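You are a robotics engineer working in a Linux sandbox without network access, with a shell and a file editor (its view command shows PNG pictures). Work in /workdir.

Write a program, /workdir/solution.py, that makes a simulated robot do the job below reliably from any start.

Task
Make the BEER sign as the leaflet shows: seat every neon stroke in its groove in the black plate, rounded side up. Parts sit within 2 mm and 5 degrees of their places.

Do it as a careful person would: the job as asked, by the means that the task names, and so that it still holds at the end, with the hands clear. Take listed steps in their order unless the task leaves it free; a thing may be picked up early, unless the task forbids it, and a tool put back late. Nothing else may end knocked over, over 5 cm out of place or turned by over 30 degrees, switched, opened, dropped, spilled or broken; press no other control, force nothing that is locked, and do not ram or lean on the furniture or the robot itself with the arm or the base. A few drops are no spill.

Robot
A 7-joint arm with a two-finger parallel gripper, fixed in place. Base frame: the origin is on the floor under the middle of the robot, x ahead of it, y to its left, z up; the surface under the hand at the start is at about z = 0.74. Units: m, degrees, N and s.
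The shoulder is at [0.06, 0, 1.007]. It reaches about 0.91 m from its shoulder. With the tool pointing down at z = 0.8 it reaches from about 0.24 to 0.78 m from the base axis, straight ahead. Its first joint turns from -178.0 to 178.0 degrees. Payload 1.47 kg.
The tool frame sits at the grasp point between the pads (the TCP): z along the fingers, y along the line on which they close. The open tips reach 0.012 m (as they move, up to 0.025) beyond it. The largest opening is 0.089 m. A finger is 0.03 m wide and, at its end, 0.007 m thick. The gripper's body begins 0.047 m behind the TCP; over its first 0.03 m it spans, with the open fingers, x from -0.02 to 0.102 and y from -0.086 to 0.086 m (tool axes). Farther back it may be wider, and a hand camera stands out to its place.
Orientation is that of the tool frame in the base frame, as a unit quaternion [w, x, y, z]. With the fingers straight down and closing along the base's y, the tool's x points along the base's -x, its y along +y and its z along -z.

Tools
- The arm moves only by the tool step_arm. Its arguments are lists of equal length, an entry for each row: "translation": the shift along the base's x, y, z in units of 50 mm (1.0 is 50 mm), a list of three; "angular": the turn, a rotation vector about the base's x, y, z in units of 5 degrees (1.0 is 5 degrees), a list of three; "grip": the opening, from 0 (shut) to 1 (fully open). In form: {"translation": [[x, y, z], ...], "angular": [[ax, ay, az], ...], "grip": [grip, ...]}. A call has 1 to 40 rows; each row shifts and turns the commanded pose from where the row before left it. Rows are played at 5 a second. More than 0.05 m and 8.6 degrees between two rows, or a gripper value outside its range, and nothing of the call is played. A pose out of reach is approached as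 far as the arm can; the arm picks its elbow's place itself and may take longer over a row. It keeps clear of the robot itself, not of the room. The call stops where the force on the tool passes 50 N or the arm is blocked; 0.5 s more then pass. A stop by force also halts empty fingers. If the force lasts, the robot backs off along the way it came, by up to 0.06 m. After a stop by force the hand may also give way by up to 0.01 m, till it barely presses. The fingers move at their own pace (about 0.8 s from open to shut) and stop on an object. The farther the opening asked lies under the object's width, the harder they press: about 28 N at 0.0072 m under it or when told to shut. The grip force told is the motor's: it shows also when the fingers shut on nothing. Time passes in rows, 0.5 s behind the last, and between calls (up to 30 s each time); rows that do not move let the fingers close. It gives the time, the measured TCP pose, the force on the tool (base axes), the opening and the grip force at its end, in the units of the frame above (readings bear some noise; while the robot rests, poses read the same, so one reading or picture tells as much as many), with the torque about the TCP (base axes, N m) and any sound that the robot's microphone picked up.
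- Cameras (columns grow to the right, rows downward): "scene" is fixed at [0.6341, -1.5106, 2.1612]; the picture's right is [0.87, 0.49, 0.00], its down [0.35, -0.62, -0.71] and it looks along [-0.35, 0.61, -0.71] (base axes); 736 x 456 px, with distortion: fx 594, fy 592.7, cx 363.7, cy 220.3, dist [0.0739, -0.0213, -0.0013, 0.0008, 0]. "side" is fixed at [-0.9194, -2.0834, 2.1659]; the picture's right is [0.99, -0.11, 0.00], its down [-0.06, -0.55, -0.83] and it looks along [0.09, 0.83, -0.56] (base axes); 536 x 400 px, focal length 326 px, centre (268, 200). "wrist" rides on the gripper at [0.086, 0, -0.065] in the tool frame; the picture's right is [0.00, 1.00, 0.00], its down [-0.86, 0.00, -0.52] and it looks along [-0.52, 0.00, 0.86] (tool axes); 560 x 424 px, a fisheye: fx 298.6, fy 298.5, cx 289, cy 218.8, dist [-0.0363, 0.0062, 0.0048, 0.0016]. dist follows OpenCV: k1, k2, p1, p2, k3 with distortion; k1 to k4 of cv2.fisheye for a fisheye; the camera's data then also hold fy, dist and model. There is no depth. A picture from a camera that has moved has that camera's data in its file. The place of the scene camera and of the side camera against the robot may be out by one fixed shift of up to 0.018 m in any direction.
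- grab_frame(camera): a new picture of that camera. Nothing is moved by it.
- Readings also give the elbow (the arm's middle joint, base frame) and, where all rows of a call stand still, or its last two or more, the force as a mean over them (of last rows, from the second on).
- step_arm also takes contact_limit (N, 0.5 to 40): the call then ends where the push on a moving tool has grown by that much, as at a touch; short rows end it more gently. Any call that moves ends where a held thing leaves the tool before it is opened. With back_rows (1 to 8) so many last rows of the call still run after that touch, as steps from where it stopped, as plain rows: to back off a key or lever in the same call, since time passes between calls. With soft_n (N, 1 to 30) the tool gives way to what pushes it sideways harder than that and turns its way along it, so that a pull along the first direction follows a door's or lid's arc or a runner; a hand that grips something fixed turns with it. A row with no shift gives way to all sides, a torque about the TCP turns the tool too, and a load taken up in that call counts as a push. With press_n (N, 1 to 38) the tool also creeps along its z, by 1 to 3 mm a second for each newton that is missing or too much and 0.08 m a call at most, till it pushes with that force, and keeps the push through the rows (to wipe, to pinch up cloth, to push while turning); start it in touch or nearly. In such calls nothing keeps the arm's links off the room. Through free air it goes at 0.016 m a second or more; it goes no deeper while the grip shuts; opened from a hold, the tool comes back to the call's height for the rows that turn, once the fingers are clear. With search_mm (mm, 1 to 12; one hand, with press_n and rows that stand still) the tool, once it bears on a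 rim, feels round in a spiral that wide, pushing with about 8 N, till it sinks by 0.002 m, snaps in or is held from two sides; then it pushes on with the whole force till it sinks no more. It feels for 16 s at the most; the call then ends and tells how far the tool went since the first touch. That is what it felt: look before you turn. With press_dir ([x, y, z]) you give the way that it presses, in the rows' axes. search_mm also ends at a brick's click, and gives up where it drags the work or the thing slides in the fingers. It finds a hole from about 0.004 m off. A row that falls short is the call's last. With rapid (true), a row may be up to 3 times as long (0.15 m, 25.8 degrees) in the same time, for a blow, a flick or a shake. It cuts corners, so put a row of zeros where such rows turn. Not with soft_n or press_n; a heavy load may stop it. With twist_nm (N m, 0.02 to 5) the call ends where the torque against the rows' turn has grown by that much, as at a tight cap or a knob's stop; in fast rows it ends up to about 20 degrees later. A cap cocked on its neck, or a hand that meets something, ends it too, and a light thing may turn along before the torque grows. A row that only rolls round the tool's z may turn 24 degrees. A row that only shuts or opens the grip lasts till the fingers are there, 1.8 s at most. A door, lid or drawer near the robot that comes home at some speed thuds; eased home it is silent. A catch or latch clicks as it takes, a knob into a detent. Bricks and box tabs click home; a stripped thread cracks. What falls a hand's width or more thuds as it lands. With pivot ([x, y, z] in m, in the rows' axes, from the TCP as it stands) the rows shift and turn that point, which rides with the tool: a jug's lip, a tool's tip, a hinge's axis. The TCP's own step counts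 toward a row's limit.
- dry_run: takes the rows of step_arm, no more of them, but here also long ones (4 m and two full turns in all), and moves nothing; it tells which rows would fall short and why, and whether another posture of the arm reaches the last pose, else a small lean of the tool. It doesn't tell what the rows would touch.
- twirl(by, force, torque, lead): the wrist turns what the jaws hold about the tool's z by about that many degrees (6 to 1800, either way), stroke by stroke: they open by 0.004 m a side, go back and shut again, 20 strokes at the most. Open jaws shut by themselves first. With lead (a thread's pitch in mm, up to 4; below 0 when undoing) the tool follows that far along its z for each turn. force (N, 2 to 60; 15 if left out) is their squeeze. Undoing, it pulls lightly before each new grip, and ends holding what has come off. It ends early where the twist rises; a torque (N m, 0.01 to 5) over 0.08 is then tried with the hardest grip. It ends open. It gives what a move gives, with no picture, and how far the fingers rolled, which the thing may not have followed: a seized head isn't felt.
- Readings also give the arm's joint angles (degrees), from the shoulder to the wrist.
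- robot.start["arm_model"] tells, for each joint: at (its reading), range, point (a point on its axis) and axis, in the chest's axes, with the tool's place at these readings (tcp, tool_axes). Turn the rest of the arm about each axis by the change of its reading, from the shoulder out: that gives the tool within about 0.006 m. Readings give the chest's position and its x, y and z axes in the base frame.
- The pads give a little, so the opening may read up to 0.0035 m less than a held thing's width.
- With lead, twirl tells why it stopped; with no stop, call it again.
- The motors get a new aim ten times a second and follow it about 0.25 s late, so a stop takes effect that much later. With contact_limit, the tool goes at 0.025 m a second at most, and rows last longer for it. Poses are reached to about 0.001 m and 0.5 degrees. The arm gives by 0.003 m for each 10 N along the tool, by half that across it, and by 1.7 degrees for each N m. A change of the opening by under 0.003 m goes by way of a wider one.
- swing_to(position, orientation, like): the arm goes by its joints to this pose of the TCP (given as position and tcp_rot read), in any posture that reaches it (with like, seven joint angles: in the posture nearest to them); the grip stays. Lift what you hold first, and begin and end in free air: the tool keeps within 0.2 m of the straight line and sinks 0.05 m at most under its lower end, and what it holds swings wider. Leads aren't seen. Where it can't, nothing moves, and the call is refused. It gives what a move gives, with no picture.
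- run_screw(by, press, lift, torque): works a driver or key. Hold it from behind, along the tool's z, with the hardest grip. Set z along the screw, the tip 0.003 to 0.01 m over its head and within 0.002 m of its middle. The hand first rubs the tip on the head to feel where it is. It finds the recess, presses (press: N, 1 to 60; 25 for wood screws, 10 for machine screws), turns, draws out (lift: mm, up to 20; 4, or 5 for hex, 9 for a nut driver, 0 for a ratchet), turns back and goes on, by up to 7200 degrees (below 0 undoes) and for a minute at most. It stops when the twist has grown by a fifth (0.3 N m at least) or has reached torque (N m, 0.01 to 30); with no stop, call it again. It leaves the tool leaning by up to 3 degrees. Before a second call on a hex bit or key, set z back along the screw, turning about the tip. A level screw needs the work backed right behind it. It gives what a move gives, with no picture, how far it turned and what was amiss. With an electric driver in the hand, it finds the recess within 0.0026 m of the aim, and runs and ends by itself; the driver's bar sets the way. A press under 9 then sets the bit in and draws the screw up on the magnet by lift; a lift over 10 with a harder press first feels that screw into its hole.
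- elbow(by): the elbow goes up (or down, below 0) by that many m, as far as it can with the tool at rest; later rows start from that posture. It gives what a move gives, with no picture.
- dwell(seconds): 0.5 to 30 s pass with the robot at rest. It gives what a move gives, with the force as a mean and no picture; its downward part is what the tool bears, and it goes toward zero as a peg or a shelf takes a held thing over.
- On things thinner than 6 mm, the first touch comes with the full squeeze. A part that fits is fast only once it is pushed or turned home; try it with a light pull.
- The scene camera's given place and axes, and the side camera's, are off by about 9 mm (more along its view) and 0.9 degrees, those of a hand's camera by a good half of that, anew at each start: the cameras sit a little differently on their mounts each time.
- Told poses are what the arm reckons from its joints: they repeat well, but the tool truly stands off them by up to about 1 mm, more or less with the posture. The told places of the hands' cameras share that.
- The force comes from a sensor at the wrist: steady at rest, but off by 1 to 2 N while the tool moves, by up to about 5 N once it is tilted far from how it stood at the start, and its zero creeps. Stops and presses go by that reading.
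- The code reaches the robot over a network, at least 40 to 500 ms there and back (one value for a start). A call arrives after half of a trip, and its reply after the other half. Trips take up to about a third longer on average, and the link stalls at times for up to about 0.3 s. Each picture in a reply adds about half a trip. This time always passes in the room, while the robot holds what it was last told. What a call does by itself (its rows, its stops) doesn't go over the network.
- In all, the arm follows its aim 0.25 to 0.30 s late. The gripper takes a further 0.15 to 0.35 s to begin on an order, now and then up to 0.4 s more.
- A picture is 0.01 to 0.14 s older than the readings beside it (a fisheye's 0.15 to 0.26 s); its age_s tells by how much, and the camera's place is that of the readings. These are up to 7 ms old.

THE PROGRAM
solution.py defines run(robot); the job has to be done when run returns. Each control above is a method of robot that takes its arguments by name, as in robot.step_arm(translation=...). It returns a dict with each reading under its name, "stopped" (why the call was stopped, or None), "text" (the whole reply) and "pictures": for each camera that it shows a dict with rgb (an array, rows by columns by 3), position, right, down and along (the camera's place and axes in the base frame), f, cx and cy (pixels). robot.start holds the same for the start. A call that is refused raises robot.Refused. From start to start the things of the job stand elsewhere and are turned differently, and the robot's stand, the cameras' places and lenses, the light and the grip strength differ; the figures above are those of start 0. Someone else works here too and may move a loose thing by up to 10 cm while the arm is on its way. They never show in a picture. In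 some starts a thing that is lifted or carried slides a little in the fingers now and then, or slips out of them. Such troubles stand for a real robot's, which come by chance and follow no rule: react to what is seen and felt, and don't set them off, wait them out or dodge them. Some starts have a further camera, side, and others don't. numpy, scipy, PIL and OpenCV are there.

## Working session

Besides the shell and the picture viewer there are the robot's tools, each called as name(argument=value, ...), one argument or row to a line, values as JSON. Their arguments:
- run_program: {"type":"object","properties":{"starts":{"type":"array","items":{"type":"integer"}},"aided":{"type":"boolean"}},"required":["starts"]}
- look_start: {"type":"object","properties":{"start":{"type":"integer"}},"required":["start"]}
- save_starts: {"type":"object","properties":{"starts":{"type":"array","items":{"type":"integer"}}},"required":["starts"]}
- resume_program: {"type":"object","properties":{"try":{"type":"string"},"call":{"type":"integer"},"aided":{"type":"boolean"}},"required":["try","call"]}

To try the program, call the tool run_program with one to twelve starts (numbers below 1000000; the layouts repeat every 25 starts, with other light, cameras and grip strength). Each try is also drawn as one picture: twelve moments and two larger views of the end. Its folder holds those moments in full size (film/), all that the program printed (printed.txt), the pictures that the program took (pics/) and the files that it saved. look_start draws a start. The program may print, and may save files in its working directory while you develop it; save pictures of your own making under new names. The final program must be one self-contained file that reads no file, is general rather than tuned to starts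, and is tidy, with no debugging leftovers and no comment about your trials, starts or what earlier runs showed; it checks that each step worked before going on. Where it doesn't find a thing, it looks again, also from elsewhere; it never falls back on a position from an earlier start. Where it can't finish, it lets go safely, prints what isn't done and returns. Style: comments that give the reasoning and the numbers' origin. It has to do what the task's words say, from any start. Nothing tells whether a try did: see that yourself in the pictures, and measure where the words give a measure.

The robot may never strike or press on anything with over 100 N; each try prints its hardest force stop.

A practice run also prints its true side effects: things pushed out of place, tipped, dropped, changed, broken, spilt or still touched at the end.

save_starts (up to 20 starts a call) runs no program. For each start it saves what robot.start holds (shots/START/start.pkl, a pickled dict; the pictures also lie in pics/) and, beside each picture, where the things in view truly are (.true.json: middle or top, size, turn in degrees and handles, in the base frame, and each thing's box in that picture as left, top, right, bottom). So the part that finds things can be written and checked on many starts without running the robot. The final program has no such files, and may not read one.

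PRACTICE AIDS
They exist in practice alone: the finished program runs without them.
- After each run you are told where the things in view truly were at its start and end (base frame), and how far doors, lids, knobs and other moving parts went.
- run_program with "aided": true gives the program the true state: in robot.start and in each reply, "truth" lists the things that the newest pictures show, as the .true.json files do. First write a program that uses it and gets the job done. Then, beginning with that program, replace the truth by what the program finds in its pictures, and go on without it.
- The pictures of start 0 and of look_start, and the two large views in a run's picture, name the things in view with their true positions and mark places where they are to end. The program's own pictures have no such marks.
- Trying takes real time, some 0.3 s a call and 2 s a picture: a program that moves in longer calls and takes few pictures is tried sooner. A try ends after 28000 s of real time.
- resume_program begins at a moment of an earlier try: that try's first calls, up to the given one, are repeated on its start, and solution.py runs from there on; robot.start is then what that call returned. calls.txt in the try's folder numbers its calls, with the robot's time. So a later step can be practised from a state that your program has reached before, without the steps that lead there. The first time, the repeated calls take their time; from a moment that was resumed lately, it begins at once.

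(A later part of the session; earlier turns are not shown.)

```bash
cd /workdir && cat src/d_find.py src/dev.py; cat mk.sh lg rp.py show.py
```

```text
# ---------------------------------------------------------------------------
# Finding the leaflet and the loose strokes
# ---------------------------------------------------------------------------

# The leaflet stands like a tent: half its width, how far back its ridge and its rear foot
# are, and its height.
LEAFLET_HALF, LEAFLET_RIDGE, LEAFLET_DEPTH, LEAFLET_HEIGHT = 212.0, 150.0, 180.0, 268.0
REEL_RADIUS, REEL_HEIGHT = 78.0, 40.0


def disc(diameter):
    return cv2.getStructuringElement(cv2.MORPH_ELLIPSE, (diameter, diameter))


def grown(mask, diameter):
    return cv2.dilate(mask.astype(np.uint8), disc(diameter)) > 0


def spot_leaflet(view, table):
    """How plainly a bright edge 420 long shows behind the plate, and the pose of its middle."""
    best = (0.0, None)
    for turn in np.arange(-20, 20.1, 0.5):
        points = grid(table @ pose(0, 270, 4, rz=turn), 400, 130, 2.0)
        at = view.project(points)
        bright = cv2.blur(100 * np.log(sample(view.rgb, at).mean(2) + 25), (3, 3))
        seen = cv2.erode(sample(view.clear, at, cv2.INTER_NEAREST), disc(9))
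        step = np.clip(np.roll(bright, -2, 0) - np.roll(bright, 2, 0), -10, 40) * seen
        step[:3] = step[-3:] = 0
        score = cv2.blur(step, (211, 1), borderType=cv2.BORDER_CONSTANT)
        if score.max() > best[0]:
            best = (score.max(), pose(*points.reshape(-1, 3)[score.argmax()] - 4 * UP,
                                      rz=bearing(table[:3, 0]) + turn))
    return best


def table_distance(points):
    """How far points (plate axes) lie beyond the sides or the front edge of the 1200 wide table."""
    return np.maximum(abs(points[..., 0]) - 600, -203 - points[..., 1])


def mat_distance(points):
    return np.maximum(abs(points[..., 0]) - 171, abs(points[..., 1]) - 154)


class TopView:
    """Pictures joined into one map of the table, sharp at the height of the strokes' round tops."""

    HALF = np.array([630, 340])

    def __init__(self, views, table, leaflet):
        self.frame = table @ pose(0, 110, 12)
        self.points = grid(self.frame, *self.HALF, 1.0)
        self.local = moved(inv(table), self.points)
        # On the plate a stroke's top is some 8 higher, whether it is seated, stands or lies.
        self.points[..., 2] += np.clip(8 - plate_distance(self.local) / 2, 0, 8)
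        self.bare = (mat_distance(self.local) > 10) & (table_distance(self.local) < -12)
        self.cover, rgb = 1e-9, 0.0
        for view in views:
            at, eye = view.project(self.points), view.eye[:3, 3]
            seen = sample(view.clear, at, cv2.INTER_NEAREST)
            cv2.fillConvexPoly(seen, self.hidden_by(leaflet, eye), 0)
            # Steep sights count most, as they show little of the flanks; seams are faded.
            steep = (eye[2] - self.frame[2, 3]) / norm(self.points - eye, axis=2)
            fade = np.clip(cv2.distanceTransform(seen, cv2.DIST_L2, 3) - 2, 0, 30) / 30
            weight = fade * np.maximum(steep ** 6 - 0.02, 0)
            self.cover = self.cover + weight
            # The camera's exposure changes from picture to picture; the table's grey does not.
            colours = sample(view.rgb, at)
            gain = 150 / np.median(np.r_[colours[self.bare & (weight > 0), 1], 150])
            rgb = rgb + gain * weight[..., None] * colours
        self.rgb = cv2.GaussianBlur((rgb / self.cover[..., None]).astype(np.float32), (0, 0), 0.8)

    def hidden_by(self, leaflet, eye):
        """The outline of what the leaflet hides from this eye."""
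        eye = moved(inv(self.frame), eye)
        share, sides = min(1.0, 0.9 * eye[2] / LEAFLET_HEIGHT), (-LEAFLET_HALF - 3, LEAFLET_HALF + 3)
        corners = moved(inv(self.frame) @ leaflet, np.r_[
            box(sides, (-2, LEAFLET_DEPTH), (0,)),
            box(sides, (share * LEAFLET_RIDGE, LEAFLET_DEPTH), (share * LEAFLET_HEIGHT,))])
        shade = eye[:2] + (corners[:, :2] - eye[:2]) * eye[2] / (eye[2] - corners[:, 2:])
        return cv2.convexHull((shade + self.HALF).astype(np.int32))

    def coloured(self):
        """For each colour, the cells that neon strip of it may cover."""
        r, g, b = np.moveaxis(100 * np.log(self.rgb + 25), 2, 0)
        valid = ~grown((self.cover < 1e-4) | (table_distance(self.local) > 25), 5)
        # The grey table is the commonest thing, so its tint is the camera's colour cast.
        warm, green = r - b - np.median((r - b)[valid]), g - b - np.median((g - b)[valid])
        grey = valid & (abs(warm) < 22) & (abs(green - warm) < 15)
        bright, on_plate = (r + g + b) / 3, plate_distance(self.local) < 0
        bare = (grey & self.bare).astype(np.float32)
        level = ((cv2.blur(bright * bare, (81, 81)) + 0.01 * np.median(bright[bare > 0]))
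                 / (cv2.blur(bare, (81, 81)) + 0.01))
        # The ground is what is left when things under 27 wide are taken away. On the black
        # plate a white stroke stands out far more than a gleam does.
        ground = cv2.morphologyEx(np.where(grown(~grey, 11), level, bright), cv2.MORPH_OPEN, disc(27))
        rise = (bright - np.maximum(ground, level - 8 * ~on_plate)) * grey
        # Each patch is cut at half of its own height, which gives its true ends.
        return {"white": (rise > 10) & (rise > 0.55 * cv2.dilate(rise, disc(21))),
                "blue": valid & (warm < -30) & (green < -10),
                "orange": valid & (warm > 35) & (r > level - 20)}

    def reels(self):
        """The middles of the reels of spare strip at the back, found by their dark hubs, 45 across."""
        bright = 100 * np.log(self.rgb.max(2) + 25)
        dark = cv2.morphologyEx(bright, cv2.MORPH_BLACKHAT, np.ones((71, 71), np.uint8)) > 35
        dark &= (self.cover > 1e-4) & (self.local[..., 1] > 240) & (table_distance(self.local) < 0)
        hubs = cv2.connectedComponentsWithStats(cv2.erode(dark.astype(np.uint8), disc(27)))[3][1:]
        # A hub stands higher than the map's plane, so it shows some 20 too far back.
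        return [moved(self.frame, [*(hub - self.HALF - [0, 20]), 0]) for hub in hubs]

    def patches(self, seated):
        """Each patch as (colour, its points), leaving out the reels and the seated strokes."""
        known = np.zeros(self.cover.shape, np.uint8)
        for reel in self.reels():
            known[norm(self.points - reel, axis=2) < REEL_RADIUS + 15] = 1
        for stroke in seated:
            line = moved(inv(self.frame) @ stroke.pose, stroke.shape.line)[:, :2] + self.HALF
            cv2.polylines(known, [np.rint(line).astype(np.int32)], False, 1, 11)
        for colour, mask in self.coloured().items():
            mask = cv2.morphologyEx((mask & (known == 0)).astype(np.uint8), cv2.MORPH_OPEN, disc(3))
            count, labels, stats, _ = cv2.connectedComponentsWithStats(mask)
            for label in range(1, count):
                if stats[label, cv2.CC_STAT_AREA] > 120:
                    own = labels == label
                    if table_distance(self.local[own].mean(0)) < 0:
                        yield colour, self.points[own]


def lay_over(shape, patch):
    """The level pose in which a shape best covers a patch, and how badly it does."""
    middle = patch[:, :2].mean(0)
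    spots = patch[::len(patch) // 300 + 1, :2] - middle
    line = (shape.line - shape.middle)[:, :2]
    patch_tree, core_tree = cKDTree(patch[:, :2] - middle), cKDTree(line[8:-8])

    def miss(turn):
        R = pose(rz=turn)[:2, :2]
        outside = np.maximum(core_tree.query(spots @ R)[0] - WIDTH / 2, 0)
        return np.sqrt(np.mean(outside ** 2) + np.mean(patch_tree.query(line[::3] @ R.T)[0] ** 2))

    axis = bearing(np.linalg.eigh(np.cov(patch[:, :2].T))[1][:, 1])
    turns = [axis] if shape.straight else [axis, axis + 180] if shape is ARC else range(0, 360, 5)
    turn = min(turns, key=miss)
    return pose(*middle, 0, rz=turn) @ pose(*-shape.middle), miss(turn)


def end_support(shape, fit):
    """The share of borne-out points at the worse of the cut ends in view; 0 if none is in view."""
    index = shape.tree.query(fit.points[:, :2])[1]
    ends = [fit.agree[index == end] for end in (0, len(shape.line) - 1)]
    return min((end.mean() for end in ends if len(end) >= 5), default=0.0)


# ---- development recorder ----
import pickle as _pk, traceback as _tb
_run = run
class _Rec:
    def __init__(s, r):
        s.r = r; s.Refused = r.Refused; s.start = r.start; s.log = [('start', {}, s.slim(r.start))]
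    def slim(s, x):
        x = dict(x); x['pictures'] = {c: {**p, 'rgb': cv2.imencode('.png', p['rgb'])[1]} for c, p in x.get('pictures', {}).items() if c == 'wrist'}
        return x
    def __getattr__(s, n):
        def f(**k):
            try: x = getattr(s.r, n)(**k)
            except s.Refused as e:
                s.log.append((n, k, str(e))); print('REFUSED', n, e); raise
            s.log.append((n, k, s.slim(x)))
            extra = [l for l in x['text'].split('\n') if l.split(':')[0] not in ('t','position','tcp_rot','ft_force','mean force','wrist_torque','grip_width','grasp_force','joint angles','elbow',"joints allow a turn about the tool's z of",'chest position','chest axes','taken') and 'changed by as much as was asked' not in l]
            if extra: print('   [%d]' % (len(s.log) - 1), ' | '.join(extra))
            return x
        return f
def run(robot):
    global _R
    _R = r = _Rec(robot)
    np.set_printoptions(precision=2, suppress=True, linewidth=200)
    try: _run(r)
    finally:
        _pk.dump(r.log, open('rec.pkl', 'wb')); _pk.dump(_N, open('notes.pkl', 'wb')); print('\n' * 2500)
def dbg(*a):
    print('[%d]' % (len(_R.log) - 1), *[round(float(x), 2) if isinstance(x, (float, np.floating)) else x for x in a])
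def six(T): return np.r_[T[:3, 3], rotvec(T)]
_N = []
def note(k, v): _N.append((len(_R.log) - 1, k, _pk.loads(_pk.dumps(v))))
#!/bin/bash
# development build
cat src/a_geom.py src/b_arm.py src/c_view.py src/d_find.py src/e_plan.py src/f_job.py "$@" src/dev.py > solution.py
#!/bin/bash
# lg run from to
grep -v '^$' runs/$1/printed.txt | sed 's/  */ /g; s/\[ /[/g; s/ \]/]/g; s/\. / /g; s/\.\]/]/g; s/-0 /0 /g' | awk -F'[][]' -v a=${2:-0} -v b=${3:-99999} '$2+0>=a && $2+0<=b'
"""offline replay helpers"""
import pickle,cv2,numpy as np,sys,importlib.util
np.set_printoptions(precision=2,suppress=True,linewidth=200)
def load(path='solution.py'):
    sp=importlib.util.spec_from_file_location('sol',path); m=importlib.util.module_from_spec(sp); sys.modules['sol']=m; sp.loader.exec_module(m); return m
def fat(x):
    x=dict(x); x['pictures']={c:{**p,'rgb':cv2.imdecode(p['rgb'],1)} for c,p in x.get('pictures',{}).items()}; return x
class End(BaseException): pass
class Replay:
    class Refused(Exception): pass
    def __init__(s,d,stop=None):
        s.all=pickle.load(open(f'runs/{d}/rec.pkl','rb')); s.start=fat(s.all[0][2]); s.log=s.all[:1]; s.stop=stop or len(s.all)
    def __getattr__(s,n):
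        def f(**k):
            i=len(s.log)
            if i>=min(s.stop,len(s.all)): raise End()
            if s.all[i][0]!=n: print('diverged at',i,n,s.all[i][0]); raise End()
            s.log.append(s.all[i])
            if isinstance(s.all[i][2],str): raise s.Refused(s.all[i][2])
            return fat(s.all[i][2])
        return f
class Rec:
    """calibrated access to the pictures of a run"""
    def __init__(s,S,d,ncal=7):
        import os
        s.S=S; s.r=Replay(d); S._R=s.r; s.arm=S.Arm(s.r); s.cam=S.Camera(s.arm); s.ids=[i for i,l in enumerate(s.r.all) if l[0]=='grab_frame']
        s.notes=pickle.load(open(f'runs/{d}/notes.pkl','rb')) if os.path.exists(f'runs/{d}/notes.pkl') else [(0,'cal',pickle.load(open(f'runs/{d}/cal.pkl','rb')))]
        s.plate,s.cam.mount,s.cam.lens,s.cam.tools=[n[2] for n in s.notes if n[1]=='cal'][-1]
    def drawn(s,i,zoom=1,crop=None):
        S=s.S; v=s.view(i); im=cv2.resize(np.asarray(v.picture['rgb']),None,fx=zoom,fy=zoom,interpolation=cv2.INTER_CUBIC)
        for j,k,x in s.notes:
            if j==i and k in('fit','plate'):
                m,T=(S.plate_edges,x) if k=='plate' else (S.EDGES[[h for h in S.SHAPES if h.name==x[0]][0]],x[1])
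                q=v.project(S.moved(T,m((S.inv(T)@v.eye)[:3,3])[0]))
                for a,b in ((q+.5)*zoom-.5).round().astype(int): cv2.circle(im,(a,b),int(zoom>2),(255,0,0) if k=='fit' else (0,255,0),-1)
        if crop: im=im[int(crop[1]*zoom):int(crop[3]*zoom),int(crop[0]*zoom):int(crop[2]*zoom)].copy()
        cv2.putText(im,str(i),(5,15),0,.5,(255,255,0)); return im
    def view(s,i):
        j=i
        while s.r.all[j][0] in('grab_frame','dry_run') or isinstance(s.r.all[j][2],str): j-=1
        s.arm.read(s.r.all[j][2]); s.r.log=s.r.all[:i]; return s.cam.look()
def save(ims,cols,name='v/a.png'):
    h=max(i.shape[0] for i in ims); w=max(i.shape[1] for i in ims)
    ims=[np.pad(np.dstack([i]*3) if i.ndim==2 else i,((0,h-i.shape[0]),(0,w-i.shape[1]),(0,0))) for i in ims]
    ims=ims+[ims[0]*0]*(-len(ims)%cols)
    cv2.imwrite(name,np.vstack([np.hstack(ims[i:i+cols]) for i in range(0,len(ims),cols)])[:,:,::-1].clip(0,255).astype(np.uint8))
from rp import *
# show.py run cols zoom crop|- ids...
S=load(); R=Rec(S,sys.argv[1]); crop=None if sys.argv[4]=='-' else eval(sys.argv[4])
save([R.drawn(R.ids[int(i)] if int(i)<0 else int(i),float(sys.argv[3]),crop) for i in sys.argv[5:]],int(sys.argv[2]))
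```

```bash
cd /workdir && cat src/e_plan.py
```

```text
# ---------------------------------------------------------------------------
# Planning: where to hold a stroke, and how to get there
# ---------------------------------------------------------------------------

TIP_HEIGHT = 6.3        # tips over a held stroke's foot: they must stay out of the 5 deep groove
CARRY_HEIGHT = 29.0     # a carried stroke's foot over the table; seated strokes reach to 23
FINGER_HALF, FINGER_THICKNESS = 15.0, 7.5


def span(low, high, step):
    return np.linspace(low, high, int(abs(high - low) / step) + 2)


@lru_cache
def hand_points(opening):
    """The hand above the fingers, in the tool frame: the links, the body with the camera, the wrist."""
    links = [box((-18, 0, 18), span(-half, half, 18), heights) for half, heights in (
        (opening / 2 + 22, (-18,)), (opening / 2 + 42, (-34,)), (opening / 4.4 + 66, (-52, -72, -95)))]
    return np.vstack(links + [box(span(-40, 114, 20), span(-42, 42, 20), span(-47, -115, 25)),
                              box(span(-55, 55, 25), span(-55, 55, 25), span(-130, -320, 40))])


def finger_points(width, opening):
    """The outline of the room that the fingers' ends sweep between these two openings."""
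    across = span(width / 2, opening / 2 + FINGER_THICKNESS, 4)
    return box(span(-FINGER_HALF, FINGER_HALF, 4), np.r_[across, -across], tip_depth(width) - np.array([0, 8, 16]))


class Grasp:
    """A way to hold a stroke. site lies at its foot, midway between the fingers, x along them."""

    def __init__(self, site, width, cost, seats, pitch=0.0, roll=0.0):
        self.width, self.opening = width, width + 9
        self.seats = seats and pitch == roll == 0
        sines = abs(np.sin(np.radians([pitch, roll])))
        tips = TIP_HEIGHT if self.seats else 2.5 + sines @ [FINGER_HALF, self.opening / 2 + FINGER_THICKNESS]
        # Pitched fingers hold with their lower corners, so those go to the site.
        self.tool = (site @ pose(np.clip(-pitch / 3.5, -8, 8), 0, tips, rx=roll) @ pose(ry=pitch)
                     @ FINGERS_DOWN @ pose(z=-tip_depth(width)))
        # Rolled fingers tilt the stroke as they shut, so that costs more than pitched ones.
        self.cost = cost + abs(pitch) / 10 + abs(roll) / 4


def grasp_sites(shape):
    """(site, width, cost, whether the stroke can be seated so) for a kind of stroke.

    To be seated, a stroke must show a cut end to the camera, which sees up to 100 along the tool's x.
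    """
    turns = (np.eye(4), HALF_TURN)
    if shape is BOW:
        # Across both legs; or by one, the inner finger lying as a chord from its end into the bend.
        # Just to fetch it: between the bend and the end of a leg.
        sites = [(pose(x=-6), 2 * BOW_RADIUS + WIDTH, 0, True)]
        for side in (-1, 1):
            sites += [(pose(rz=-8.3 * side) @ pose(-5.6, 16.15 * side), 10.7, 1, True),
                      (pose(-12, BOW_RADIUS * side), WIDTH, 1, False),
                      (pose(rz=41.5 * side), 50.2, 2, False), (pose(1.25, 7 * side, rz=90), 40.5, 3, False)]
        return [(site @ turn, *rest) for site, *rest in sites for turn in turns]
    if shape is ARC:
        # Flat pads span the curve, which adds 0.8 to the width.
        return [(pose(y=-ARC_RADIUS, rz=np.degrees(-way * s / ARC_RADIUS)) @ pose(y=ARC_RADIUS - 0.4) @ turn,
                 WIDTH + 0.8, abs(s) / 15, s > 0)
                for s in (8, 22, 36, -20) for way, turn in zip((1, -1), turns)]
    offsets = {UPRIGHT: (0, 14, -14, 27, -27), LEG: (0, -7, -14), BAR: (-3, -9, 1), LINE: (50, 65, 80, 25, 0, -30)}
    sites = [(turn @ pose(x=x), WIDTH, rank / 2, shape.length / 2 - x < 100)
             for rank, x in enumerate(offsets[shape]) for turn in turns]
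    if shape.length < FULL_OPENING - 20:
        sites += [(turn @ pose(rz=90), shape.length, 1.5, False) for turn in turns]
    return sites


GRASPS = {shape: [Grasp(site, width, cost, seats, pitch, roll)
                  for site, width, cost, seats in grasp_sites(shape)
                  for pitch in range(-40, 41, 8)
                  for roll in ((0, 7, -7, 14, -14) if width < 10 else (0,))
                  if pitch == 0 or not 10 < width < 20]
          for shape in SHAPES}


def slid(shape, pivot, by):
    """The change of pose of a stroke that slides so far between the pads, whose frame on it is pivot."""
    if shape is ARC:
        return pose(y=-ARC_RADIUS, rz=np.degrees(by / ARC_RADIUS)) @ pose(y=ARC_RADIUS)
    return pivot @ pose(x=by) @ inv(pivot)


def level(place, near):
    """A stroke's pose without its tilt, taken out about the point of its foot's plane under near."""
    foot = moved(inv(place), near) * [1, 1, 0]
    return pose(*moved(place, foot), rz=bearing(place[:3, 0])) @ pose(*-foot)


class Stroke:
    def __init__(self, shape, place):
        self.shape, self.pose = shape, place
        self.failed = []    # grasps that were tried on it in vain

    @property
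    def middle(self):
        return moved(self.pose, self.shape.middle)

    @property
    def core(self):
        """Points from which the stroke's surface is about half its width away."""
        return moved(self.pose, np.vstack([self.shape.line[6:-6:2] + z * UP for z in (4, 8, 12)]))


class Room:
    """What is known of the work place, in the base frame."""

    def __init__(self, plate):
        self.plate, self.table = plate, raised(plate, -PLATE_TOP)
        self.leaflet = self.table @ pose(y=160)     # until it is seen: as near as the mat lets it stand
        self.reels, self.loose = [], []
        self.seated = {}                            # the stroke for each groove that is done

    def clearance(self, points):
        """How far these points keep from the leaflet, the reels and the robot's own base."""
        x, y, z = moved(inv(self.leaflet), points).T
        face = (z * LEAFLET_RIDGE - y * LEAFLET_HEIGHT) / np.hypot(LEAFLET_RIDGE, LEAFLET_HEIGHT)
        gaps = [np.max([abs(x) - LEAFLET_HALF, face, z - LEAFLET_HEIGHT], axis=0),
                norm((points - SHOULDER)[:, :2], axis=1) - 85]
        gaps += [np.maximum(norm((points - reel)[:, :2], axis=1) - REEL_RADIUS, z - REEL_HEIGHT)
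                 for reel in self.reels]
        return np.min(gaps)

    def allows(self, tool, opening=0.0, margin=6.0):
        if spare_reach(tool) < 6 or abs(twist(tool)) > 160:
            return False
        hand = moved(tool, hand_points(opening))
        return self.clearance(hand) > margin and hand[:, 2].min() > self.table[2, 3] + CARRY_HEIGHT

    def others(self, stroke):
        """A function that tells how far points keep from all strokes but this one."""
        cores = [s.core for s in self.loose + list(self.seated.values()) if s is not stroke]
        tree = cKDTree(np.vstack(cores + [SHOULDER]))
        return lambda points: tree.query(points)[0].min() - WIDTH / 2

    def seat_for(self, groove, grasp, gap):
        """The seated pose to aim at with this grasp, or None if the hand has no room there."""
        turns = (np.eye(4), HALF_TURN) if groove.shape.straight else (np.eye(4),)
        fingers = finger_points(grasp.width, grasp.width + 5)
        seats = [self.plate @ groove.seat @ turn for turn in turns]
        seats = [seat for seat in seats if self.allows(seat @ grasp.tool, grasp.opening)
                 and gap(moved(seat @ grasp.tool, fingers)) > 1.0]
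        return min(seats, key=lambda seat: abs(twist(seat @ grasp.tool)), default=None)

    def beside(self, stroke, grasp, seat):
        """A pose on the plate's flat top right by the groove, on the side with more room."""
        shifts = [(6, 7), (6, -7)] if stroke.shape is BOW else [(0, 9), (0, -9)]
        gap, fingers = self.others(stroke), moved(grasp.tool, finger_points(grasp.width, grasp.width + 5))
        return max((seat @ pose(x, y, GROOVE_DEPTH) for x, y in shifts),
                   key=lambda p: min(gap(moved(p, fingers)), 10) + 3 * min(gap(Stroke(stroke.shape, p).core), 8))

    def best_grasp(self, stroke, groove, place=None, to_seat=False):
        """(cost, grasp, seat) for a stroke, or None. seat is None if it must be taken anew on the way."""
        place, gap, best = stroke.pose if place is None else place, self.others(stroke), None
        for grasp in GRASPS[stroke.shape]:
            tool = place @ grasp.tool
            cost = grasp.cost + (twist(tool) / 130) ** 2
            if (grasp in stroke.failed or (to_seat and not grasp.seats)
                    or (best and cost + 10 * (not grasp.seats) > best[0]) 
                    or not self.allows(tool, grasp.opening)):
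                continue
            room = gap(moved(tool, finger_points(grasp.width, grasp.opening)))
            seat = self.seat_for(groove, grasp, gap) if grasp.seats else None
            cost += 10 * (seat is None) + max(0.0, 4 - room)
            if room > 1.0 and not (to_seat and seat is None) and not (best and cost > best[0]):
                best = (cost, grasp, seat)
        return best

    def free_spot(self, stroke, grasp, groove):
        """A bare place on the table to set a held stroke down, from which it can then be seated."""
        spots = moved(self.table, box(span(-520, 520, 25), span(-160, 200, 25), (0,)))
        spots = spots[np.argsort(norm(spots - stroke.middle, axis=1) + 1.5 * norm(spots - self.plate[:3, 3], axis=1))]
        gap, fingers = self.others(stroke), moved(grasp.tool, finger_points(grasp.width, grasp.opening))
        own = np.r_[stroke.shape.line[::8], fingers[::5]]
        for margin in (22, 8):
            for spot in spots:
                for turn in (0, 30, -30, 60, -60, 90, -90, 135, -135, 180):
                    place = pose(*spot, rz=bearing(stroke.pose[:3, 0]) + turn) @ pose(*-stroke.shape.middle)
                    local = moved(inv(self.table) @ place, own)
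                    if (mat_distance(local).min() > 8 and table_distance(local).max() < -25
                            and gap(moved(place, own)) > margin and self.clearance(moved(place, own)) > 15
                            and self.allows(place @ grasp.tool, grasp.opening)
                            and self.best_grasp(stroke, groove, place, True)):
                        return place
        return None

    def route(self, arm, goal, load=np.zeros((1, 3))):
        """The poses by way of which the hand, with these points of its load, gets to goal."""
        points = np.r_[hand_points(60.0), load]

        def room_on(stops):
            poses = [p for a, b in zip(stops, stops[1:]) for p in arm.path(b, 25, a)]
            return min(self.clearance(moved(p, points)) for p in poses)

        enough = min(15.0, *(self.clearance(moved(end, points)) - 1 for end in (arm.aim, goal)))
        height = max(arm.aim[2, 3], goal[2, 3]) - self.table[2, 3]
        spots = moved(self.table, box(span(-450, 450, 60), span(-150, 150, 50), (height,)))
        spots = spots[np.argsort(norm(spots - arm.aim[:3, 3], axis=1) + norm(spots - goal[:3, 3], axis=1))]
        best = (room_on([arm.aim, goal]), [goal])
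        for spot in spots:
            if best[0] >= enough:
                break
            # Go to a spot in the open without turning, turn there, and go on.
            stops = [pose(*(spot - end[:3, 3])) @ end for end in (arm.aim, goal)]
            stops = [stop @ pose(rz=np.clip(twist(stop), -155, 155) - twist(stop)) for stop in stops]
            if all(spare_reach(stop) > 6 for stop in stops):
                best = max(best, (room_on([arm.aim] + stops + [goal]), stops + [goal]), key=lambda r: r[0])
        return best[1]

    def viewpoint(self, point, distance, turn=0.0):
        """A tool pose that shows a point as steeply as may be, well clear of the fingers; or None."""
        way = bearing(point - SHOULDER) + turn
        for lean in (15, 25, 5, -5, 35, -15, 45, -25, 55):
            tool = pose(rz=way) @ pose(ry=-lean) @ FINGERS_DOWN
            # The middle of the picture's free part lies 15 off the tool's z, towards the fingers.
            tool[:3, 3] = point - moved(tool, NOMINAL_CAMERA + distance * pose(ry=-15)[:3, 2])
            if self.allows(tool, margin=25):
                return tool
        return None
```

```bash
cd /workdir && cat src/f_job.py
```

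```text
# ---------------------------------------------------------------------------
# The job
# ---------------------------------------------------------------------------

class Setback(Exception):
    """A step did not have its effect."""


class Job:
    def __init__(self, robot):
        self.robot, self.arm = robot, Arm(robot)
        self.camera = Camera(self.arm)
        self.room = None
        self.pad_offsets = [0.0]    # how far beside the told TCP the fingers were seen to meet

    def go(self, goal, load=np.zeros((1, 3)), **options):
        if not self.arm.move(*self.room.route(self.arm, goal, load), rest=2, **options):
            raise Setback("the arm did not get there")

    def touch(self, goal, force):
        """Straight to goal until the push has grown by force. True if it touched on the way."""
        return not self.arm.move(goal, step=2.0, contact_limit=force)

    def find_plate(self):
        arm, camera = self.arm, self.camera
        top = 740 + PLATE_TOP
        plate = spot_plate(View(camera, self.robot.start["pictures"]["wrist"]), top)
        way = bearing(plate[:3, 3] - SHOULDER)
        arm.set_grip(0)
        arm.unwind(pose(*(SHOULDER + 330 * heading(way)), rz=way) @ FINGERS_DOWN)
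        arm.move(camera_over(plate[:3, 3], 300, way, 25), rest=2)
        views = [camera.look()]
        plate = spot_plate(views[0], top)
        middle = plate[:3, 3]
        way = bearing(middle - SHOULDER)
        for turn, out, height, lean in ((0, 30, 140, 0), (-90, 0, 220, 25), (-110, 40, 130, 0),
                                        (90, 0, 220, 25), (110, 40, 130, 0), (60, 110, 190, -15)):
            arm.move(camera_over(middle + out * heading(way + turn), height, way + turn, lean), rest=2)
            views.append(camera.look())
        plate, support = calibrate(camera, views, plate)
        dbg('cal', six(plate), support, six(camera.mount), camera.lens)
        felt = []
        for y in (97, -97):
            tool = min((plate @ pose(0, y, tip_depth(0), rz=turn) @ FINGERS_DOWN for turn in (0, 180)),
                       key=lambda t: abs(twist(t) - 60))
            arm.move(raised(tool, 25), raised(tool, 6))
            self.touch(raised(tool, -8), 4)
            felt.append(arm.tool[2, 3] - tool[2, 3])
            dbg('felt', felt[-1], arm.force)
            arm.move(raised(tool, 25))
        told = views[1].told
        camera.mount = inv(told) @ raised(told @ camera.mount, np.mean(felt))
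        self.room = Room(raised(plate, np.mean(felt)))
        note('cal', (self.room.plate, camera.mount, camera.lens, camera.tools))

    def find_leaflet(self):
        room = self.room
        self.go(room.viewpoint(moved(room.table, [0, 180, 0]), 320))
        score, room.leaflet = spot_leaflet(self.camera.look(), room.table)
        dbg('leaflet', score, six(inv(room.table) @ room.leaflet))
        note('leaflet', room.leaflet)

    def survey(self):
        room, views = self.room, []
        for x, y in ((0, 150), (-240, 200), (-470, 200), (-470, -80), (-240, -80), (0, -110),
                     (240, -80), (470, -80), (470, 200), (240, 200)):
            tool = room.viewpoint(moved(room.table, [x, y, 0]), 320)
            if tool is not None:
                self.go(tool, grip=0)
                views.append(self.camera.look())
        top = TopView(views, room.table, room.leaflet)
        cv2.imwrite('top%d.png' % len(_R.log), top.rgb[::-1, :, ::-1].clip(0, 255).astype(np.uint8))  # dbg
        room.reels, room.loose, found = top.reels(), [], []
        for colour, patch in top.patches(room.seated.values()):
            found.append(min(((*lay_over(shape, patch), shape) for shape in SHAPES if shape.colour == colour),
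                             key=lambda f: f[1]))
        wanted = [groove.shape for groove in GROOVES if groove not in room.seated]
        for place, miss, shape in sorted(found, key=lambda f: f[1]):
            if shape in wanted and miss < 2:
                wanted.remove(shape)
                room.loose.append(Stroke(shape, raised(place, room.table[2, 3])))
        dbg('survey', len(views), 'missing', [s.name for s in wanted], [(f[2].name, round(float(f[1]), 1)) for f in found if f[1] > 0.9])

    def pick(self, stroke, grasp):
        arm, shape = self.arm, stroke.shape
        self.go(stroke.pose @ grasp.tool @ pose(z=-45), grip=grasp.opening)
        view = self.camera.look()
        fit = Fit([view], [view.clear], stroke.pose, EDGES[shape], shape.colour,
                  (4, 4, 0.05, 0.05, 0.05, 6), (8, 5, 3, 2), 2.0)
        dbg(' look', fit.change[[0, 1, 5, 6]], fit.support, end_support(shape, fit))
        note('fit', (shape.name, fit.pose))
        if fit.support < 0.5:
            raise Setback("the stroke is not where it was")
        stroke.pose = fit.pose
        tool = stroke.pose @ grasp.tool @ pose(y=-np.median(self.pad_offsets))
        arm.move(raised(tool, 15))
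        if self.touch(tool, 5):
            stroke.failed.append(grasp)
            raise Setback("the fingers met something")
        arm.set_grip(max(0.0, grasp.width - 10))
        # The pads centre the stroke sideways; along them it stays where it stood.
        short = (inv(tool) @ arm.tool)[:3, 3]
        held = inv(tool @ pose(short[0], 0, short[2])) @ stroke.pose
        dbg(' grip', arm.opening, grasp.width, six(inv(tool) @ arm.tool))
        if abs(arm.opening - grasp.width) > 3:
            arm.set_grip(grasp.opening)
            raise Setback("the fingers did not shut on the stroke")
        return held

    def carry(self, stroke, held, place):
        arm, height = self.arm, self.room.table[2, 3] + CARRY_HEIGHT
        width = arm.opening
        arm.move(raised(arm.aim, height - (arm.tool @ held)[2, 3]), step=10)
        self.go(raised(place, height - place[2, 3]) @ inv(held), moved(held, stroke.shape.line[::10]), step=25)
        if arm.opening < width - 4:
            raise Setback("the stroke slipped out")

    def find_in_hand(self, view, shape, guess, slides):
        """Where the held stroke is. The pads fix its side and its way, but it may slide and roll in them."""
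        pivot = inv(guess) @ view.tool @ pose(z=21)
        spread = (2, 0.7, 0.05, 3, 0.2, 0.3) if shape.straight else (2, 1, 0.05, 0.2, 0.2, 2)
        fits = [Fit([view], [view.clear], guess @ slid(shape, pivot, slide), EDGES[shape], shape.colour,
                    spread, (4, 3, 2), pivot=pivot) for slide in slides]
        return max(fits, key=lambda fit: fit.agree.sum() - 0.5 * (~fit.agree).sum())

    def steer(self, goal, ends):
        """Come down to goal until the stroke's ends lie true: the joints' friction leaves up to 1 each time."""
        for attempt in range(6):
            self.arm.move(raised(goal, 2), goal, step=3)
            miss = (moved(self.arm.tool, ends) - moved(goal, ends))[:, :2]
            if norm(miss, axis=1).max() < 0.3 + 0.06 * attempt + norm(ends, axis=1).max() / 600:
                break
        return attempt

    def seat(self, stroke, grasp, held, seat):
        arm, room, shape = self.arm, self.room, stroke.shape
        view = self.camera.look()
        fit = self.find_in_hand(view, shape, view.tool @ held, range(-12, 13, 2))
        dbg(' hand', six(inv(view.tool @ held) @ fit.pose), fit.support, end_support(shape, fit))
        note('fit', (shape.name, fit.pose)); note('nominal', view.tool @ held)
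        held = inv(view.tool) @ level(fit.pose, view.tool[:3, 3])
        beside = room.beside(stroke, grasp, seat)
        for attempt in range(4):
            rest = beside @ inv(held)
            arm.move(raised(rest, arm.aim[2, 3] - rest[2, 3]))
            arm.move(raised(rest, -3.5), step=4, contact_limit=16)
            sag = arm.tool[2, 3] - rest[2, 3]
            f0 = arm.force
            arm.move(raised(arm.tool, -0.5), rest=1)
            view = self.camera.look()
            stroke.pose = view.tool @ held
            plate = Fit([view], [view.without([stroke, *room.seated.values()])], room.plate, plate_edges, "white",
                        (2, 2, 0.3, 0.1, 0.1, 0.5), (5, 3, 2))
            guess = level(inv(plate.pose) @ stroke.pose, moved(inv(plate.pose), view.tool[:3, 3]))
            guess = plate.pose @ raised(guess, -guess[2, 3])
            fit = self.find_in_hand(view, shape, guess, range(-6, 7, 2))
            dbg(' rest', sag, f0, six(inv(stroke.pose) @ fit.pose), fit.support, end_support(shape, fit), 'plate', plate.change[[0, 1, 2, 5]], plate.support)
            note('fit', (shape.name, fit.pose)); note('plate', plate.pose)
            held = inv(view.tool) @ level(fit.pose, view.tool[:3, 3])
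            if shape.straight:
                self.pad_offsets.append(moved(inv(view.tool) @ fit.pose, [inv(held)[0, 3], 0, 9])[1])
            aim = plate.pose @ inv(room.plate) @ seat
            goal, ends = aim @ inv(held), moved(held, shape.line[[0, -1]])
            arm.move(raised(arm.aim, 3.5))
            n = self.steer(raised(goal, GROOVE_DEPTH + 1.5), ends)
            def err(): return (moved(inv(aim) @ arm.tool, ends) - shape.line[[0, -1]]).ravel()[[0, 1, 4]].round(1), round(float(arm.tool[2, 3] - goal[2, 3]), 1), arm.force.round()  # dbg
            e0 = err()[:2]  # dbg
            arm.move(raised(goal, 1), step=2)
            dbg(' push', n, *e0, '|', *err())
            if arm.tool[2, 3] - goal[2, 3] > 2.0 or shape.length > 200:
                turn = np.degrees(2.0 / norm(ends, axis=1).max())
                shifts = [pose(x=2), pose(x=-2), pose(y=1.5), pose(y=-1.5), pose(rz=turn), pose(rz=-turn), pose()]
                top = arm.tool[2, 3] - goal[2, 3] - 1.5
                arm.move(*[raised(goal @ shift, top - k / 3) for k, shift in enumerate(shifts)], step=1.5)
                dbg(' wiggle', *err())
            arm.move(raised(goal, -2.5), step=2, contact_limit=18)
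            proud = arm.tool[2, 3] - goal[2, 3]
            dbg(' home', *err())
            if proud < 1.2:
                break
            arm.move(raised(goal, GROOVE_DEPTH + 6))
        else:
            dbg('NOT SEATED')
        arm.move(raised(arm.tool, -0.5))
        arm.set_grip(grasp.width + 5)
        arm.move(raised(arm.aim, 18), step=10)
        stroke.pose = seat

    def press(self, stroke):
        arm, shape = self.arm, stroke.shape
        centre, along, _ = shape.stations(1.0)
        heights = []
        for i in ([len(centre) // 2] if shape.length < 60 else [14, -15]):
            tools = [stroke.pose @ pose(*centre[i][:2], HEIGHT + tip_depth(0), rz=bearing(along[i]) + turn)
                     @ FINGERS_DOWN for turn in (0, 90, 180, 270)]
            tool = min(filter(self.room.allows, tools), key=lambda t: abs(twist(t) - twist(arm.aim)))
            arm.move(raised(tool, 7), grip=0, rest=3)
            self.touch(raised(tool, -7), 10)
            heights.append(arm.tool[2, 3] - tool[2, 3])
            arm.move(raised(tool, 8))
        dbg(' press', np.array(heights))

    def fill(self, groove):
        arm, room = self.arm, self.room
        plans = [(room.best_grasp(s, groove), s) for s in room.loose if s.shape is groove.shape]
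        plans = [(*plan, stroke) for plan, stroke in plans if plan]
        if not plans:
            raise Setback("no stroke for it can be taken")
        cost, grasp, seat, stroke = min(plans, key=lambda plan: plan[0])
        dbg(groove.name, 'cost', cost, 'at', moved(inv(room.table), stroke.middle)[:2].round(), 'lean', split(stroke.pose @ grasp.tool)[1][:2].round(), 'twist', round(twist(stroke.pose @ grasp.tool)))
        held = self.pick(stroke, grasp)
        if seat is None:
            spot = room.free_spot(stroke, grasp, groove)
            self.carry(stroke, held, spot)
            arm.move(raised(spot, 5) @ inv(held), step=10)
            self.touch(raised(spot, -6) @ inv(held), 3)
            arm.set_grip(grasp.opening)
            arm.move(raised(arm.aim, 30), step=10)
            stroke.pose = spot
            return
        self.carry(stroke, held, seat)
        self.seat(stroke, grasp, held, seat)
        self.press(stroke)
        room.loose.remove(stroke)
        room.seated[groove] = stroke

    def work(self):
        self.find_plate()
        self.find_leaflet()
        self.survey()
        for groove in GROOVES:
            for _ in range(3):
                try:
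                    self.fill(groove)
                except Setback as setback:
                    dbg('SETBACK', setback)
                    self.arm.move(raised(self.arm.aim, 40))
                    self.camera.look()
                    self.survey()
                if groove in self.room.seated:
                    break
        dbg('pads', np.array(self.pad_offsets))
        self.go(self.room.viewpoint(self.room.plate[:3, 3], 300))
        self.camera.look()


def run(robot):
    Job(robot).work()
```

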